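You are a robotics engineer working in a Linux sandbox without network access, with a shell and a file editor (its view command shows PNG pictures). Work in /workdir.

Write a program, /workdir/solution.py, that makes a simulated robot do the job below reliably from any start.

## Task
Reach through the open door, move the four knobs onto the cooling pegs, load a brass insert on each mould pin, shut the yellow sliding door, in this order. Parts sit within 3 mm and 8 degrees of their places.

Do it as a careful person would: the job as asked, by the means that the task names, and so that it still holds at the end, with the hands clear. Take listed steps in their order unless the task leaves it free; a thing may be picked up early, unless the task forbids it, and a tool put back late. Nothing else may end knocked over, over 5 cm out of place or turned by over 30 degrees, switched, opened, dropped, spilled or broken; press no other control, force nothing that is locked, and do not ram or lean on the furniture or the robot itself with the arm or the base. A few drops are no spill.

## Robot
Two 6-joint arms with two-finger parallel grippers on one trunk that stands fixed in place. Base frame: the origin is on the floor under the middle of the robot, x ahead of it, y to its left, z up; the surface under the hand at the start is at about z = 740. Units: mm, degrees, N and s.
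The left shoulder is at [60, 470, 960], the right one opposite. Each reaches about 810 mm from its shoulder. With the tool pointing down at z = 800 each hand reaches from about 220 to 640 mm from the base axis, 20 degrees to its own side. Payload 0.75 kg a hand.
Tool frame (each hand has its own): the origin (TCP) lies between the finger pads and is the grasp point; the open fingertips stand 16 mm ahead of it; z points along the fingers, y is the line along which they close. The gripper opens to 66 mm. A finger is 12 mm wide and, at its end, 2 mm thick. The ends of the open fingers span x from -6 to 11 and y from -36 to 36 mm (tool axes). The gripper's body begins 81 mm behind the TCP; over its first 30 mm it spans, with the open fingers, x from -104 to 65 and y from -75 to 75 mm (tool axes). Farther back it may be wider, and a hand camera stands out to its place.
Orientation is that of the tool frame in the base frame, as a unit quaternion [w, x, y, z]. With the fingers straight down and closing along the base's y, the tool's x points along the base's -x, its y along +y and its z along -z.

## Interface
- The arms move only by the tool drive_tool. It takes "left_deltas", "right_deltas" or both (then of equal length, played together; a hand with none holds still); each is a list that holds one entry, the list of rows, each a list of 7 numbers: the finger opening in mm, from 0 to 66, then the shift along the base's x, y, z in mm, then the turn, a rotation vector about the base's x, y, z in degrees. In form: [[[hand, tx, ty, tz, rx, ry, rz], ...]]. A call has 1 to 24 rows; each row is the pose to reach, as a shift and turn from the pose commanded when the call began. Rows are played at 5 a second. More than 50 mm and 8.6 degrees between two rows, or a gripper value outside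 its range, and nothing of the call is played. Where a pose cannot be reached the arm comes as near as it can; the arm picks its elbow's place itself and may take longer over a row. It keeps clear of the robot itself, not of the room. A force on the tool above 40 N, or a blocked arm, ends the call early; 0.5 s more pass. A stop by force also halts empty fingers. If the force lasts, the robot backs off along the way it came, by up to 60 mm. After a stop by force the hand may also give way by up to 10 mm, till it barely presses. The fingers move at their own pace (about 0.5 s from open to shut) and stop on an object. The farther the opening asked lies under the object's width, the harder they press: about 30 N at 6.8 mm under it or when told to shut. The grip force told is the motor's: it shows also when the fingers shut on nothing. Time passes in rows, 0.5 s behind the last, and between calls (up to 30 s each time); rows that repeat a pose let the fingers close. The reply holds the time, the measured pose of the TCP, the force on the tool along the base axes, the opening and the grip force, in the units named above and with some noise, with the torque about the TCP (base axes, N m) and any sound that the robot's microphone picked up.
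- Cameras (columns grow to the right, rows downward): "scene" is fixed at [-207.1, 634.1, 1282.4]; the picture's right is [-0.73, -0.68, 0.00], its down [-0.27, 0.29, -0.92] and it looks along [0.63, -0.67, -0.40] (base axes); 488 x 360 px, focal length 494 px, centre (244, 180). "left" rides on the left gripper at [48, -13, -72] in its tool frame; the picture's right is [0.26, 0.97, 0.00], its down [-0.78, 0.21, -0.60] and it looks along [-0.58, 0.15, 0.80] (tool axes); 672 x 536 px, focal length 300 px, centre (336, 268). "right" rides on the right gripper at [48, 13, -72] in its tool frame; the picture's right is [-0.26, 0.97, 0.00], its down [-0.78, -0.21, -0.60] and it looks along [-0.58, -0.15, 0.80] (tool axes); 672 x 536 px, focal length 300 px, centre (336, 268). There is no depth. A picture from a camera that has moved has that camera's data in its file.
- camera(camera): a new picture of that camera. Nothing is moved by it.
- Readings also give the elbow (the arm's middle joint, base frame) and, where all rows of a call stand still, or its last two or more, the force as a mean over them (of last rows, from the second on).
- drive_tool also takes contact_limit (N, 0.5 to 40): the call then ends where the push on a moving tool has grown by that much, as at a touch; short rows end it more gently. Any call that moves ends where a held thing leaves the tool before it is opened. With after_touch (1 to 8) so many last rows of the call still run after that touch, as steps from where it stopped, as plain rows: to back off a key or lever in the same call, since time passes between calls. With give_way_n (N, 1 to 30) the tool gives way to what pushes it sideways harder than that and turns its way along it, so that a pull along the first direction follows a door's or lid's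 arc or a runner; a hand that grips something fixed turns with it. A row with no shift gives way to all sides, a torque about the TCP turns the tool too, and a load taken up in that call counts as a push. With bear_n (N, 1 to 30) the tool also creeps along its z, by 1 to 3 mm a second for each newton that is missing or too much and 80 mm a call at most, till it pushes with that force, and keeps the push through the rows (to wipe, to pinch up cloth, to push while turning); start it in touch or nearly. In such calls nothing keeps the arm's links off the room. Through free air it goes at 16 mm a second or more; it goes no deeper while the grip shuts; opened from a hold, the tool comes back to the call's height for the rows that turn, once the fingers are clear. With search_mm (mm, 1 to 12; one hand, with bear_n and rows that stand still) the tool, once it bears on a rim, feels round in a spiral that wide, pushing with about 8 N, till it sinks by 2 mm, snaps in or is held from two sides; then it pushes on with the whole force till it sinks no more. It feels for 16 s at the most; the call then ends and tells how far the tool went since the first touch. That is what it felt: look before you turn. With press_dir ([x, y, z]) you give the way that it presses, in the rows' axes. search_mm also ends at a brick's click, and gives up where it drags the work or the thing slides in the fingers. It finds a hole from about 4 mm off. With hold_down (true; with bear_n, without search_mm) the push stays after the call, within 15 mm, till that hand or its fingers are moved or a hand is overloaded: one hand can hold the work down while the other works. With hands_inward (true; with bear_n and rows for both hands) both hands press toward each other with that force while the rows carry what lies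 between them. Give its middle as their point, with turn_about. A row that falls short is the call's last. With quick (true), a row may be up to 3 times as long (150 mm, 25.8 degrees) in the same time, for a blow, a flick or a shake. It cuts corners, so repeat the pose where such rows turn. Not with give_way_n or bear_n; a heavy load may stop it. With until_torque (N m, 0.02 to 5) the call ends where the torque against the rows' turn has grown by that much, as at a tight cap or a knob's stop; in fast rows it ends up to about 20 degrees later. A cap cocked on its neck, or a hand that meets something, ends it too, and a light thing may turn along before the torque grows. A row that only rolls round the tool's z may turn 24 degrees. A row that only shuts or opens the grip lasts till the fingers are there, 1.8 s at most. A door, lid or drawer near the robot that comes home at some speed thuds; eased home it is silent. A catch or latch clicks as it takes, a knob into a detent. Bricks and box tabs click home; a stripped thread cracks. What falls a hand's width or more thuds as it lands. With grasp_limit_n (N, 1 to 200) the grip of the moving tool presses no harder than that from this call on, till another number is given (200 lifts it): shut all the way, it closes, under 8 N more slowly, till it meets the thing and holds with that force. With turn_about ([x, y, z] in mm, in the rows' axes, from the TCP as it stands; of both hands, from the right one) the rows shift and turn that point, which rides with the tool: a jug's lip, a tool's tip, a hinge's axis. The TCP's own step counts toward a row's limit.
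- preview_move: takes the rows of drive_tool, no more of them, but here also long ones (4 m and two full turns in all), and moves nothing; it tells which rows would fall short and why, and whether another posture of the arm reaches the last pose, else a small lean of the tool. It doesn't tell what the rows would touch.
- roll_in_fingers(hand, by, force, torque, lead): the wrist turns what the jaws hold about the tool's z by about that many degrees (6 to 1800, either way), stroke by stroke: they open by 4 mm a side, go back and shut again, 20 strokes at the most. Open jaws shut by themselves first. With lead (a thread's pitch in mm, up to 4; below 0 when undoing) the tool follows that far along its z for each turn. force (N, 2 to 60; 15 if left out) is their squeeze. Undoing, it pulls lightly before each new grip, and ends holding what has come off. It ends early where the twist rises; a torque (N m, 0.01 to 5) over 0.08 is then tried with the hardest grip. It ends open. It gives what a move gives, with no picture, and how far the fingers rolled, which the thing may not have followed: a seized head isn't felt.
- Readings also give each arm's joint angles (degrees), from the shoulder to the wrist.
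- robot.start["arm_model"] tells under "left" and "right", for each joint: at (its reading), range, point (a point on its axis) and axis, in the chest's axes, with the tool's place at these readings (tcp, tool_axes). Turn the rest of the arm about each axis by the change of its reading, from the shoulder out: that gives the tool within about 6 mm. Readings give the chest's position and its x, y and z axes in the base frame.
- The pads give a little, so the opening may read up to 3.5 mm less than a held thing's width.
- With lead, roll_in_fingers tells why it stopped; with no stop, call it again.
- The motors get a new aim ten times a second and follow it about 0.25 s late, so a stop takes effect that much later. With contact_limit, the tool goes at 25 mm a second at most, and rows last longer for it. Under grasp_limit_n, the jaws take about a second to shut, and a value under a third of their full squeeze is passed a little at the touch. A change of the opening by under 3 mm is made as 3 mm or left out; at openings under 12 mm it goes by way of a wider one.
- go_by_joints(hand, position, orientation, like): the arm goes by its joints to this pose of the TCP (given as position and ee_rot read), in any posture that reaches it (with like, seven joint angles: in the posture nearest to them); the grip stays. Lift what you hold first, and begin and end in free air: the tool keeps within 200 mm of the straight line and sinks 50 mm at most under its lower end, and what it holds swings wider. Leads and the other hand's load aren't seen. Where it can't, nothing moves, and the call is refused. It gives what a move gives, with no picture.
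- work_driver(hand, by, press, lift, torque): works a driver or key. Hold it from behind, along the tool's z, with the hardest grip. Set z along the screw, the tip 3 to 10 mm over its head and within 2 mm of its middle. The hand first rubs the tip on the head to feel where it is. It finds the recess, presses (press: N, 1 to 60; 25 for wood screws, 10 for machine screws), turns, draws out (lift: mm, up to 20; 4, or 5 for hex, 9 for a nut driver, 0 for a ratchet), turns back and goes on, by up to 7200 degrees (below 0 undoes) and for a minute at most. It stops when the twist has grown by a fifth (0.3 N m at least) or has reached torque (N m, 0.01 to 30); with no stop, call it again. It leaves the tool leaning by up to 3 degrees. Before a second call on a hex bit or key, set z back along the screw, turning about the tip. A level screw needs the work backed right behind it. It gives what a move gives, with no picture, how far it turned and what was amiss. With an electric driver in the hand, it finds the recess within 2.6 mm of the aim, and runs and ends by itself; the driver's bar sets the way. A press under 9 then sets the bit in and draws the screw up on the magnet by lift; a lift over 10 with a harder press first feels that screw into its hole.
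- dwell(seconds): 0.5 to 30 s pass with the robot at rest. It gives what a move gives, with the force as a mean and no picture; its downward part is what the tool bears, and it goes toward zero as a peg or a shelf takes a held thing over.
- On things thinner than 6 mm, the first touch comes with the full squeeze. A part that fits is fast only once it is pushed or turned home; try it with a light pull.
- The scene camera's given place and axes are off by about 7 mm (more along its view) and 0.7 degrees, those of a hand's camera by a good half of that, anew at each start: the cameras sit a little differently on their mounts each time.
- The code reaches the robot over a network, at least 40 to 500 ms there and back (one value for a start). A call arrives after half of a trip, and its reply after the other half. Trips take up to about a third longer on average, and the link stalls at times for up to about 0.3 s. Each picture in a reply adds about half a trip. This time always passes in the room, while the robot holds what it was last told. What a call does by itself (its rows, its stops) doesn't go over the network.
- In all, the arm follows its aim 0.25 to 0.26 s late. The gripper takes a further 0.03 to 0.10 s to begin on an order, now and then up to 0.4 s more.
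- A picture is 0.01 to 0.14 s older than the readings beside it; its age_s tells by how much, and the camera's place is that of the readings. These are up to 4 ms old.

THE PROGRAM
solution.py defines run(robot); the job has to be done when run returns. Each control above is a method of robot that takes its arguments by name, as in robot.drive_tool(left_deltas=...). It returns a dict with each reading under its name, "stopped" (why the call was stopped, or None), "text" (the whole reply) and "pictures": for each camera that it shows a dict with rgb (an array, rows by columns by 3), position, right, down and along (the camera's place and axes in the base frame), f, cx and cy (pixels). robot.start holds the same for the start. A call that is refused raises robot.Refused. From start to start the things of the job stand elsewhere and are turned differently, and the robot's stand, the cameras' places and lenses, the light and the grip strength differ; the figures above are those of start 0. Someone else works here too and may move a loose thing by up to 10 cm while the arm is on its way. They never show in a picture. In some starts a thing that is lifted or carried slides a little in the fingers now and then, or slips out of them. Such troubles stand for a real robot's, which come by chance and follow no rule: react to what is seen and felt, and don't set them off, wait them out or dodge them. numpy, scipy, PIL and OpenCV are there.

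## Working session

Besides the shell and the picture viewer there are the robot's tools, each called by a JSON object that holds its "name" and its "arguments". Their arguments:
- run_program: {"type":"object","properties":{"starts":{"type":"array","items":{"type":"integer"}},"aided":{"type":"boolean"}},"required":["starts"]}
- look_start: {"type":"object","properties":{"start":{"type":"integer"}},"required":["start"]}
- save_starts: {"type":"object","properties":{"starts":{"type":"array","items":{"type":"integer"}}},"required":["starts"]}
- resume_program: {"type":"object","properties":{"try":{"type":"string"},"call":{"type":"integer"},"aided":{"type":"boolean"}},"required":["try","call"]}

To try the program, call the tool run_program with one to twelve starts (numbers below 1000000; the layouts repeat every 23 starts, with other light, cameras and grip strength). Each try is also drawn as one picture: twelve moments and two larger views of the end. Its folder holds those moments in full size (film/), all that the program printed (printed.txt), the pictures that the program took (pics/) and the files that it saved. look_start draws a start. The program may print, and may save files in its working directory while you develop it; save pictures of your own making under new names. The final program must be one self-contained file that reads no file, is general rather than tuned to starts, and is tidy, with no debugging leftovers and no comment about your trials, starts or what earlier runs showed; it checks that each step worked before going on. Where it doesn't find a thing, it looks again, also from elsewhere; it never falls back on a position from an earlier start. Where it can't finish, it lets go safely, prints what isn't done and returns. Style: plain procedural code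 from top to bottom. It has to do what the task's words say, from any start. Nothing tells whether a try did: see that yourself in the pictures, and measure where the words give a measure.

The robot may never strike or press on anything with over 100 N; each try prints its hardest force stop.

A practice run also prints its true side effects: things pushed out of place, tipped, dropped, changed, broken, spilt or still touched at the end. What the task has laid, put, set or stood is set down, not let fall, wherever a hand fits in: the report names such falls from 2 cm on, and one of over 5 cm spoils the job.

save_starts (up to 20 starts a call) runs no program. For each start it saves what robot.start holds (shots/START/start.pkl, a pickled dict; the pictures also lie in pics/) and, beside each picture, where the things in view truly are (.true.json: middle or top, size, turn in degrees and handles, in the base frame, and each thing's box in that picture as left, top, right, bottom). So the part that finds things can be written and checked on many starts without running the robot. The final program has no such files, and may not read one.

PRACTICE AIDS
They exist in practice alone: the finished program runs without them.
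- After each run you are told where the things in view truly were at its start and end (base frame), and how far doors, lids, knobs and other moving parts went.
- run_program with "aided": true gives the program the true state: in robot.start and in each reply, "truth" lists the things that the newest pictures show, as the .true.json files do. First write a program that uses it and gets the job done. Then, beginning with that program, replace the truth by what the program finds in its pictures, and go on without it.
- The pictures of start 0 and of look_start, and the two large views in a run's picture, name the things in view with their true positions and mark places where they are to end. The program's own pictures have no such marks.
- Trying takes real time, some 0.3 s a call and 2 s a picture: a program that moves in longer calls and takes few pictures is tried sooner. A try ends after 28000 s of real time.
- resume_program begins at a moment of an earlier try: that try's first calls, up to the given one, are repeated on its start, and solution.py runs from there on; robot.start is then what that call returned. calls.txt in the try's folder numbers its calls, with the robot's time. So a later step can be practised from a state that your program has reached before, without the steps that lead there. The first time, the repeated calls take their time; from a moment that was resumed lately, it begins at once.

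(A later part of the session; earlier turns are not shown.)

```bash
cd /workdir; wc -l src/*.py dev/dbg.py; ls runs | tail -15; sed -n 1,400p runs/023_start4/log.txt | cut -c1-220 | head -330
```

```text
   776 src/p1.py
   286 src/p2.py
   297 src/p3.py
   211 src/p4.py
   549 src/p5.py
    69 dev/dbg.py
  2188 total
022_start21
022_start28
022_start7
023_start1
023_start11
023_start13
023_start15
023_start16
023_start17
023_start18
023_start19
023_start4
023_start6
023_start8
023_start9
[6] view 0 left 117/143 45/67 89/94 116/116 63/83 K0 I2
[6] view 1 right 196/233 134/175 184/184 105/108 39/39 K1 I2
[6] view 2 left 79/88 63/85 0/0 112/112 130/130 K1 I2
[6] view 3 right 119/146 190/258 184/184 0/0 0/0 K2 I2
[10] view 4 right 174/249 159/204 0/0 0/0 19/43 K4 I2
[14] view 5 left 71/84 23/30 0/0 83/83 87/102 K4 I2
[18] view 6 left 108/141 102/115 10/10 104/105 31/31 K4 I3
[24] view 7 right 196/226 90/100 18/18 87/103 0/0 K4 I3
[27] view 8 right 64/71 5/10 94/96 0/0 0/0 K4 I3
[30] view 9 left 40/50 0/0 0/0 0/0 79/79 K4 I3
[33] view 10 right 0/0 0/0 23/23 0/0 0/0 K4 I3
[37] view 11 right 157/207 51/63 0/0 0/0 58/59 K4 I3
[40] view 12 right 77/99 27/28 9/9 0/0 0/0 K4 I3
[42] view 13 right 94/126 12/25 0/0 0/0 0/0 K4 I3
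[44] view 14 right 59/84 18/21 0/0 144/152 140/140 K4 I4
[44] job 0.6 right knob [ 487.  -148.1  849. ] [ 0. -0.  1.] ('cooling', (-193.0, -85.0, 752.0)) [ 0.1  0.1 -1. ]
[47] view 15 right 164/195 101/121 0/0 0/0 0/1 K4 I4
[47] grip 58.0 [-0.  0. -3.]
[53] at grip [ 0.1 -0.3  1.5] [-4.8 -3.6  0.6]
[54] view 16 right 113/131 85/97 0/0 0/0 0/0 K4 I4
[55] at grip [-0.8 -0.8  1.1] [-3.4 -2.6  0.2]
[56] gap 41.6 [4.7 0.5 6.6]
[58] view 17 right 147/178 77/90 0/0 0/0 0/0 K4 I4 held [ 6.2 -0.4  4.9] -3.5 -0.0 score 1.15 shown 1.00 ERR [ 0.4 -0.8  1.8] tilt 0 1
[58] put ('cooling', (-193.0, -85.0, 752.0)) 0.0 [ 0.  0. -1.]
[61] view 18 right 51/57 87/107 50/51 0/0 0/0 K4 I4 held [ 6.3 -0.3  4.8] -2.8 0.1 score 1.12 shown 1.00 ERR [ 1.4 -3.3  1.9] tilt 1 0
[61] put cost 0.1 0.2
[63] view 19 right 49/49 46/52 47/47 0/0 0/0 K4 I4 held [ 6.4 -0.3  4.7] -2.7 0.1 score 1.17 shown 1.00 ERR [ 1.2 -3.3  1.9] tilt 0 1
[63] lower [ -1.1  -2.3 -26.9] 0 [ 0.7 -0.3  0. ] [-2.2 -1.8  0.9]
[64] lower [ -2.6   0.4 -21.5] 0 [-0. -0. -0.] [-3.6 -3.4  0.6]
[65] lower [  0.5  -0.4 -17.7] 0 [0.2 0.2 0.1] [-2.4 -3.6  0. ]
[66] lower [ -0.2   1.1 -14.4] 0 [ 0.1  0.1 -0. ] [-3.  -3.6  1.1]
[67] lower [  2.1   0.5 -15.4] 0 [0.3 0.2 0. ] [ 4.6  3.6 -3.1]
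[68] lower [ -0.9  -1.  -17.5] 0 [ 0.5  0.4 -0. ] [-0.3  0.  -4.7]
[69] lower [  0.5   1.2 -16.6] 0 [0.4 0.6 0. ] [ 4.6  3.8 -2.9]
[70] lower [  0.7  -0.1 -16.5] 0 [0.3 1.2 0.3] [-1.8 -2.2  0.8]
[71] lower [ -2.5  -0.9 -15.8] 1 [-0.3  0.4  0. ] [-3.7 -2.6  1.1]
[72] lower [  0.8   1.4 -15.2] 0 [-0.5  0.6  0. ] [ 5.1  3.8 -3.9]
[73] lower [  0.    0.1 -16.1] 0 [0.3 1.4 1.1] [ 0.1 -0.1 -4.3]
[74] lower [  0.2  -0.2 -14.4] 0 [ 0.2  0.7 -0. ] [-4.3 -4.9  2.8]
[75] lower [ -0.    0.7 -10.1] 0 [-0.  0. -0.] [-5.  -3.1  1.1]
[76] lower [ 0.4  0.8 -7.7] 0 [1.2 1.7 1. ] [-3.2 -2.8  1.4]
[77] lower [ 0.7  0.9 -4.3] 0 [ 0.1  1.  -0. ] [-3.9 -4.2  2.2]
[78] lower [ 0.4  0.4 -2.6] 0 [-0.   0.7 -0. ] [-4.3 -4.7  4.7]
[79] lower [ 0.2  0.2 -2.1] 1 [ 1.1  1.7 -0.1] [-7.2 -8.2 14.2]
[81] view 20 right 33/33 22/23 47/47 0/0 0/0 K4 I4 held [ 7.4 -0.3  4.4] 3.7 0.4 score 1.34 shown 1.00 ERR [ 0.5 -3.3  2.2] tilt 3 0
[81] down [-0.1 -0.7 -2.2] [-3.1 -2.9  2.7]
[84] view 21 right 64/69 32/35 60/60 0/0 0/0 K4 I4
[84] job 2.2 right knob [509.1 -65.6 849. ] [0. 0. 1.] ('cooling', (-193.0, -155.0, 752.0)) [ 0.3  0.2 -0.9]
[88] view 22 right 108/173 122/134 0/0 0/0 12/24 K4 I4
[88] grip 58.0 [-0. -0. -3.]
[93] at grip [ 0.  -0.2 -0.6] [-2.4 -1.9  1.5]
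[94] view 23 right 102/153 87/98 0/0 0/0 6/9 K4 I4
[96] at grip [ 0.  -1.  -1.3] [-2.3 -1.9 -1.2]
[97] gap 40.8 [ 3.4 -0.2  9.2]
[99] view 24 right 102/162 102/112 0/0 0/0 11/19 K4 I4 held [ 5.4 -0.3  7.8] -19.2 0.1 score 1.13 shown 1.00 ERR [-1.1 -0.5  0.5] tilt 2 1
[99] put ('cooling', (-193.0, -155.0, 752.0)) 0.0 [-0.1  0.3 -0.9]
[100]    heard: thud | stopped in row 13 (right hand): the held thing left the tool; the commanded pose is now the measured one
Setback: the knob slipped out of the fingers.
[105] view 25 right 175/218 179/194 0/0 0/0 4/4 K3 I4
[107] view 26 right 178/261 183/187 0/0 0/0 19/35 K3 I4
[109] view 27 right 157/184 196/200 28/28 52/55 0/0 K3 I4
[111] view 28 right 78/106 15/15 63/67 0/0 0/0 K3 I4
[114] view 29 right 68/72 6/11 95/97 0/0 0/0 K3 I4
[118] view 30 right 97/131 16/26 0/0 0/0 0/0 K3 I4
[120] view 31 right 163/204 90/94 0/0 0/0 53/53 K3 I4
[123] view 32 right 199/225 32/35 0/0 95/102 48/48 K3 I4
[126] view 33 right 203/269 162/187 111/111 89/109 124/124 K3 I4
[128] view 34 right 64/83 10/11 0/0 140/152 128/128 K3 I4
[132] view 35 left 68/76 6/8 0/0 79/79 83/92 K3 I4
[135] view 36 right 0/0 0/0 22/24 0/0 0/0 K3 I4
[138] view 37 left 41/45 0/0 0/0 0/0 37/38 K3 I4
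Setback: not all knobs were found.
[139] job 2.9 right knob [ 569.4 -146.1  849.1] [-0. -0.  1.] ('cooling', (-193.0, -155.0, 752.0)) [ 0.2  0.3 -0.9]
[143] view 38 right 85/110 102/110 0/0 0/0 0/0 K3 I4
[143] grip 58.0 [ 0.  0. -3.]
[148] at grip [-0.8  0.1 -0.5] [-5.4 -3.7  0.8]
[149] view 39 right 76/96 75/77 0/0 0/0 0/0 K3 I4
[150] at grip [-1.2 -0.1 -0.3] [-3.7 -1.3  0.2]
[151] gap 39.7 [3.5 0.9 8.1]
[153] view 40 right 70/94 117/120 0/0 0/0 0/0 K3 I4 held [ 4.2 -0.5  8.1] -20.5 -0.0 score 0.90 shown 1.00 ERR [ 1.3  0.7 -0.4] tilt 2 1
[153] put ('cooling', (-193.0, -155.0, 752.0)) 0.0 [-0.1 -0.3 -0.9]
[158] view 41 right 3/6 0/0 56/58 0/0 0/0 K3 I4 held [ 3.8 -0.5  8. ] -25.5 -0.1 score 0.98 shown 1.00 ERR [ 0.6 -4.7  1.9] tilt 3 4
[158] put cost 3.2 3.5
[160] view 42 right 3/4 0/0 39/44 0/0 0/0 K3 I4 held [ 4.  -0.4  8. ] -24.2 -0.2 score 0.91 shown 1.00 ERR [ 1.  -3.4  2. ] tilt 1 7
[160] lower [  2.5   0.7 -29. ] 0 [ 1.9  1.7 -1.2] [-3.6 -2.8  2.3]
[161] lower [ -2.6  -0.9 -20.7] 0 [0. 0. 0.] [-4.2 -2.8  1.2]
[162] lower [ -0.4   0.9 -18.7] 0 [-0.5  0.6 -0. ] [0.7 1.3 1.3]
[163] lower [  0.8   0.3 -16.5] 0 [ 0.1 -0.1  0. ] [-2.9 -4.2  1.8]
[164] lower [ -0.1  -0.4 -16. ] 1 [ 0.5 -0.3 -0.1] [-5.  -4.5  8.9]
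[165] lower [ -0.4  -0.7 -15.9] 2 [ 0.1 -0.9 -2.5] [-3.6 -1.9 11.9]
[167]    the right tool went since the first touch: [1.4, -0.1, -14.2] | stopped in row 3 (right hand): it sank and bears again, or is held from two sides; the commanded pose is now the measured one
[167] felt [-1.9 -0.8 -1.3] [ 0.8 -0.5  2. ]
[167] lower [-1.9 -0.8 -1.3] 0 [0. 0. 0.] [ 0.8 -0.5  2. ]
[168] lower [-2.1 -0.9 -1.2] 1 [-0.2 -0.2 -1.7] [-4.7 -3.6  9.6]
[169] lower [-2.1 -0.9 -0.9] 2 [-0.5 -0.4 -3.2] [-4.5 -5.3 11.4]
[171] view 43 right 0/0 0/0 41/46 0/0 0/0 K3 I4 held [ 4.  -0.4  8. ] -24.5 -0.5 score 0.77 shown 1.00 ERR [ 1.3 -2.5  1.8] tilt 3 0
[171] down [ 0.5 -1.  -1.8] [-1.  -0.2  2.9]
[174] view 44 right 3/5 0/0 79/81 0/0 0/0 K3 I4
[174] job 4.1 right knob [568.4 -57.1 849.1] [-0. -0.  1.] ('cooling', (-193.0, -225.0, 752.0)) [ 0.3  0.3 -0.9]
[179] view 45 right 83/123 60/74 0/0 0/0 0/0 K3 I4
[179] grip 58.0 [ 0.  0. -3.]
[186] at grip [-1.2 -0.2 -0.4] [-1.2 -1.  -2.5]
[187] view 46 right 83/114 61/71 0/0 0/0 0/0 K3 I4
[189] at grip [-0.8  0.7  1.3] [ 9.7  8.2 -1.1]
[190] gap 41.3 [1.8 0.4 6.9]
[192] view 47 right 65/95 75/81 0/0 0/0 0/0 K3 I4 held [ 2.3 -0.3  7. ] -25.1 0.0 score 1.24 shown 1.00 ERR [1.6 0.9 0.6] tilt 1 1
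[192] put ('cooling', (-193.0, -225.0, 752.0)) 0.0 [ 0.2 -0.4 -0.9]
[196] view 48 right 8/12 0/0 47/47 0/0 0/0 K3 I4 held [ 2.4 -0.2  7. ] -25.5 0.1 score 0.92 shown 1.00 ERR [ 2.  -4.6  1.3] tilt 1 2
[196] put cost 2.3 3.4
[198] view 49 right 5/9 0/0 28/28 0/0 0/0 K3 I4 held [ 2.3 -0.2  7. ] -26.0 0.1 score 1.01 shown 1.00 ERR [ 2.6 -4.1  0.8] tilt 0 2
[198] lower [  1.1   2.2 -26.8] 0 [ 1.6  0.5 -1. ] [-2.2 -0.5  2. ]
[199] lower [ -1.3  -1.8 -18.4] 0 [0.3 0.3 0.2] [-1.8 -1.8  1.7]
[200] lower [ -0.1   1.1 -16.5] 0 [-0. -0. -0.] [ 0.3 -0.9  1.1]
[201] lower [ -0.9  -0.  -17.4] 0 [-0.1  0.2  0. ] [-0.2 -0.3 -3.8]
[202] lower [  0.    0.1 -15.5] 0 [0.5 0.5 0.2] [-0.7 -0.7  2.6]
[203] lower [ -0.3  -1.2 -12.5] 0 [0. 0. 0.] [-1.6 -1.7  1.7]
[204] lower [ -0.8  -1.3 -10.6] 0 [ 0.4  0.  -0.1] [-1.4 -0.7  1.4]
[205] lower [-0.8 -1.2 -7.5] 0 [ 0.3 -0.6 -0. ] [ 0.1 -0.4  1.6]
[206] lower [-0.8 -1.1 -4.1] 0 [ 0.3 -0.6  0. ] [0.6 0.1 2.1]
[207] lower [-1.  -1.  -1.1] 0 [ 0.3 -0.7  0. ] [-0.3 -0.9  5.8]
[208] lower [-1.1 -0.9 -1. ] 1 [ 1.3  0.1 -0.5] [-1.9 -1.7 11. ]
[210] view 50 right 3/5 0/0 39/47 0/0 0/0 K3 I4 held [ 1.7 -0.2  7.4] -28.1 0.0 score 1.05 shown 1.00 ERR [ 3.1 -4.3  1.1] tilt 3 3
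[210] down [ 0.3  0.3 -2.1] [3.4 2.6 4. ]
[213] view 51 right 3/7 0/0 59/61 0/0 0/0 K3 I4
[213] job 3.6 right knob [ 339.  -253.2  774.9] [0.3 0.5 0.8] ('cooling', (-193.0, -295.0, 752.0)) [ 0.   0.1 -1. ]
[217] view 52 right 96/112 193/231 40/42 0/0 21/21 K3 I4
Setback: the knob lies otherwise than it seemed.
[218] door right [ 0.5  0.4 -0.8] 364.9 394.9
[221] view 53 right 15/67 37/40 0/0 0/0 116/118 K3 I4
[226] handle gap 15.9
[227] slide 100.0 98.4 296.7 [5.3 9.9 0.3] 15.9
[229] slide 100.0 101.8 195.0 [7.4 9.1 0. ] 15.9
[231] slide 100.0 102.4 92.6 [ 9.2  7.7 -2. ] 15.9
[233] slide 62.4 61.8 30.8 [11.3  7.7 -6.2] 15.9
[241] view 54 right 18/33 0/0 104/111 28/42 30/38 K3 I4
[241] door seen {'machine': (18, 33), 'mould': (0, 0), 'cooling': (104, 111), 'rack': (28, 42), 'door': (30, 38)} 42.9
[241] door right [ 0.6  0.  -0.8] 12.9 42.9
[245] view 55 right 79/105 0/0 0/0 0/0 79/83 K3 I4
[250] handle gap 15.9
[258] view 56 right 13/30 0/0 105/107 44/62 47/48 K3 I4
[258] door seen {'machine': (13, 30), 'mould': (0, 0), 'cooling': (105, 107), 'rack': (44, 62), 'door': (47, 48)} 32.0
[264] view 57 left 107/149 3/7 0/0 22/22 19/19 K3 I4
[266] view 58 left 120/132 0/0 0/0 0/0 0/0 K3 I4
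[268] view 59 left 182/186 0/0 0/0 0/0 0/0 K3 I4
[272] view 60 left 222/292 0/0 0/0 120/126 44/44 K3 I4
[277] view 61 right 65/81 0/0 12/12 69/78 47/56 K3 I4
Setback: not all knobs were found.
[278] door right [ 0.4  0.5 -0.8] 358.0 32.0
[282] view 62 right 179/225 0/0 0/0 107/132 133/139 K3 I4
[287] handle gap 15.9
[288] slide 100.0 100.6 132.0 [-5.6 -6.4  4.2] 15.9
[290] slide 100.0 100.8 232.8 [-5.8 -4.9  4.9] 15.9
[292] slide 100.0 101.4 334.2 [-5.4 -7.6  6.6] 15.9
[294] slide 55.1 53.9 388.1 [-5.  -9.6  6.9] 15.9
[302] view 63 right 75/142 6/6 0/0 40/51 163/163 K3 I4
[302] door seen {'machine': (75, 142), 'mould': (6, 6), 'cooling': (0, 0), 'rack': (40, 51), 'door': (163, 163)} 388.5
[306] view 64 right 190/268 225/232 0/0 0/0 37/46 K3 I4
[311] view 65 left 46/63 0/0 0/0 34/34 50/50 K3 I4
[316] view 66 right 36/89 15/15 0/0 73/99 130/130 K3 I4
[318] view 67 right 160/185 233/238 28/28 53/56 0/0 K4 I4
[318] job 8.6 right knob [ 389.3 -248.6  763.5] [ 0.4 -0.3  0.9] ('cooling', (-193.0, -295.0, 752.0)) [-0.1  0.1 -1. ]
[321] view 68 right 29/34 8/8 44/46 8/8 0/0 K4 I4
[324] view 69 right 167/254 125/165 49/49 62/75 87/92 K3 I4
Setback: the knob is not where it was.
[327] view 70 right 119/198 63/98 45/47 99/109 136/136 K3 I4
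[331] view 71 right 28/33 0/0 77/77 0/0 0/0 K3 I4
[333] view 72 right 241/292 219/235 104/105 14/15 0/0 K3 I4
[336] view 73 right 77/104 18/18 49/52 0/0 0/0 K3 I4
[339] view 74 right 188/219 114/127 8/8 39/44 44/44 K3 I4
[341] view 75 right 145/197 219/224 0/0 10/21 26/44 K3 I4
[345] view 76 right 0/0 0/0 24/24 0/0 0/0 K3 I4
[349] view 77 right 94/131 42/51 0/0 0/0 0/0 K3 I4
[352] view 78 right 204/224 30/32 0/0 102/108 46/47 K3 I4
[355] view 79 right 92/138 54/55 0/0 0/0 59/71 K3 I4
[358] view 80 right 43/82 0/0 0/0 103/110 83/84 K3 I4
[363] view 81 left 39/49 0/0 0/0 8/8 54/54 K3 I4
[365] view 82 left 35/50 0/0 0/0 0/0 67/67 K3 I4
Setback: not all knobs were found.
[366] door right [ 0.9  0.2 -0.3] 358.9 388.9
[371] view 83 right 58/78 149/167 0/0 0/0 99/99 K3 I4
[376] handle gap 15.9
[377] slide 100.0 99.5 288.9 [ 3.8 10.7 -0.5] 15.9
[379] slide 100.0 101.8 187.2 [ 5.8  9.2 -6.1] 15.9
[381] slide 100.0 99.6 87.5 [  7.7   8.5 -11.6] 15.9
[383] slide 57.5 60.5 27.1 [ 10.1   8.5 -16.7] 15.9
[392] view 84 right 15/31 0/0 109/113 43/60 38/42 K3 I4
[392] door seen {'machine': (15, 31), 'mould': (0, 0), 'cooling': (109, 113), 'rack': (43, 60), 'door': (38, 42)} 25.2
[399] view 85 left 89/104 1/1 0/0 61/73 26/28 K3 I4
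[402] view 86 left 26/27 0/0 0/0 0/0 0/0 K3 I4
[404] view 87 left 181/186 0/0 0/0 0/0 0/0 K3 I4
[408] view 88 left 188/251 0/0 0/0 13/13 49/49 K3 I4
[414] view 89 right 62/77 0/0 12/12 70/78 47/52 K3 I4
Setback: not all knobs were found.
[415] door right [ 0.9  0.3 -0.3] 367.5 22.5
[419] view 90 right 73/122 0/0 0/0 0/0 91/92 K3 I4
[424] handle gap 15.9
[425] slide 100.0 100.2 123.8 [-4.2 -5.3  3.8] 15.9
[427] slide 100.0 99.6 223.4 [-3.6 -7.   6.2] 15.9
[429] slide 100.0 101.5 325.0 [-2.9 -8.4  6. ] 15.9
[431] slide 65.0 65.1 390.0 [ -3.5 -10.4   7.3] 15.9
[438] view 91 right 62/84 14/14 0/0 44/58 68/68 K3 I4
[438] door seen {'machine': (62, 84), 'mould': (14, 14), 'cooling': (0, 0), 'rack': (44, 58), 'door': (68, 68)} 393.1
[440] view 92 right 178/269 221/229 0/0 0/0 20/35 K3 I4
[444] view 93 left 49/68 3/5 0/0 78/78 75/84 K3 I4
[447] view 94 left 203/247 50/68 0/0 95/99 42/42 K3 I4
[453] view 95 right 204/228 146/159 17/17 93/105 0/0 K3 I4
[455] view 96 right 43/47 1/1 78/80 0/0 0/0 K3 I4
[458] view 97 left 35/50 0/0 0/0 0/0 70/70 K3 I4
[461] view 98 right 0/0 0/0 26/26 0/0 0/0 K3 I4
[466] view 99 right 173/206 114/118 0/0 0/0 56/57 K3 I4
[468] view 100 right 78/99 42/42 9/9 0/0 0/0 K3 I4
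[470] view 101 right 110/125 14/42 0/0 0/0 0/0 K3 I4
[472] view 102 right 229/247 13/14 0/0 137/144 77/79 K3 I4
[474] view 103 right 170/195 249/281 97/97 0/0 0/0 K3 I4
Setback: not all knobs were found.
[475] door right [ 0.4  0.5 -0.8] 363.6 393.6
[478] view 104 right 19/78 2/2 0/0 0/0 110/115 K3 I4
[483] handle gap 15.9
[484] slide 100.0 99.0 294.7 [ 6.4 10.3  0.9] 15.9
[486] slide 100.0 103.2 191.5 [ 9.   9.  -1.7] 15.9
[488] slide 100.0 102.0 89.5 [10.8  8.1 -8.8] 15.9
[490] slide 59.3 58.0 31.5 [ 13.2   7.6 -12.4] 15.9
[497] view 105 right 164/194 0/0 42/44 0/0 85/86 K3 I4
[497] door seen {'machine': (164, 194), 'mould': (0, 0), 'cooling': (42, 44), 'rack': (0, 0), 'door': (85, 86)} 30.1
[501] view 106 left 130/164 2/12 0/0 23/27 12/25 K3 I4
[503] view 107 left 130/138 0/0 0/0 0/0 0/0 K3 I4
[505] view 108 left 182/187 0/0 0/0 0/0 0/0 K3 I4
[509] view 109 left 154/173 0/0 0/0 51/70 136/136 K3 I4
[512] view 110 left 47/47 0/0 30/30 6/6 50/50 K3 I4
Setback: not all knobs were found.
Giving up: not all knobs are on their pins.
Not done: the knobs are not all on the cooling pegs; the inserts are not all on the mould pins; the door is not shut.
real 504 cpu 121
```

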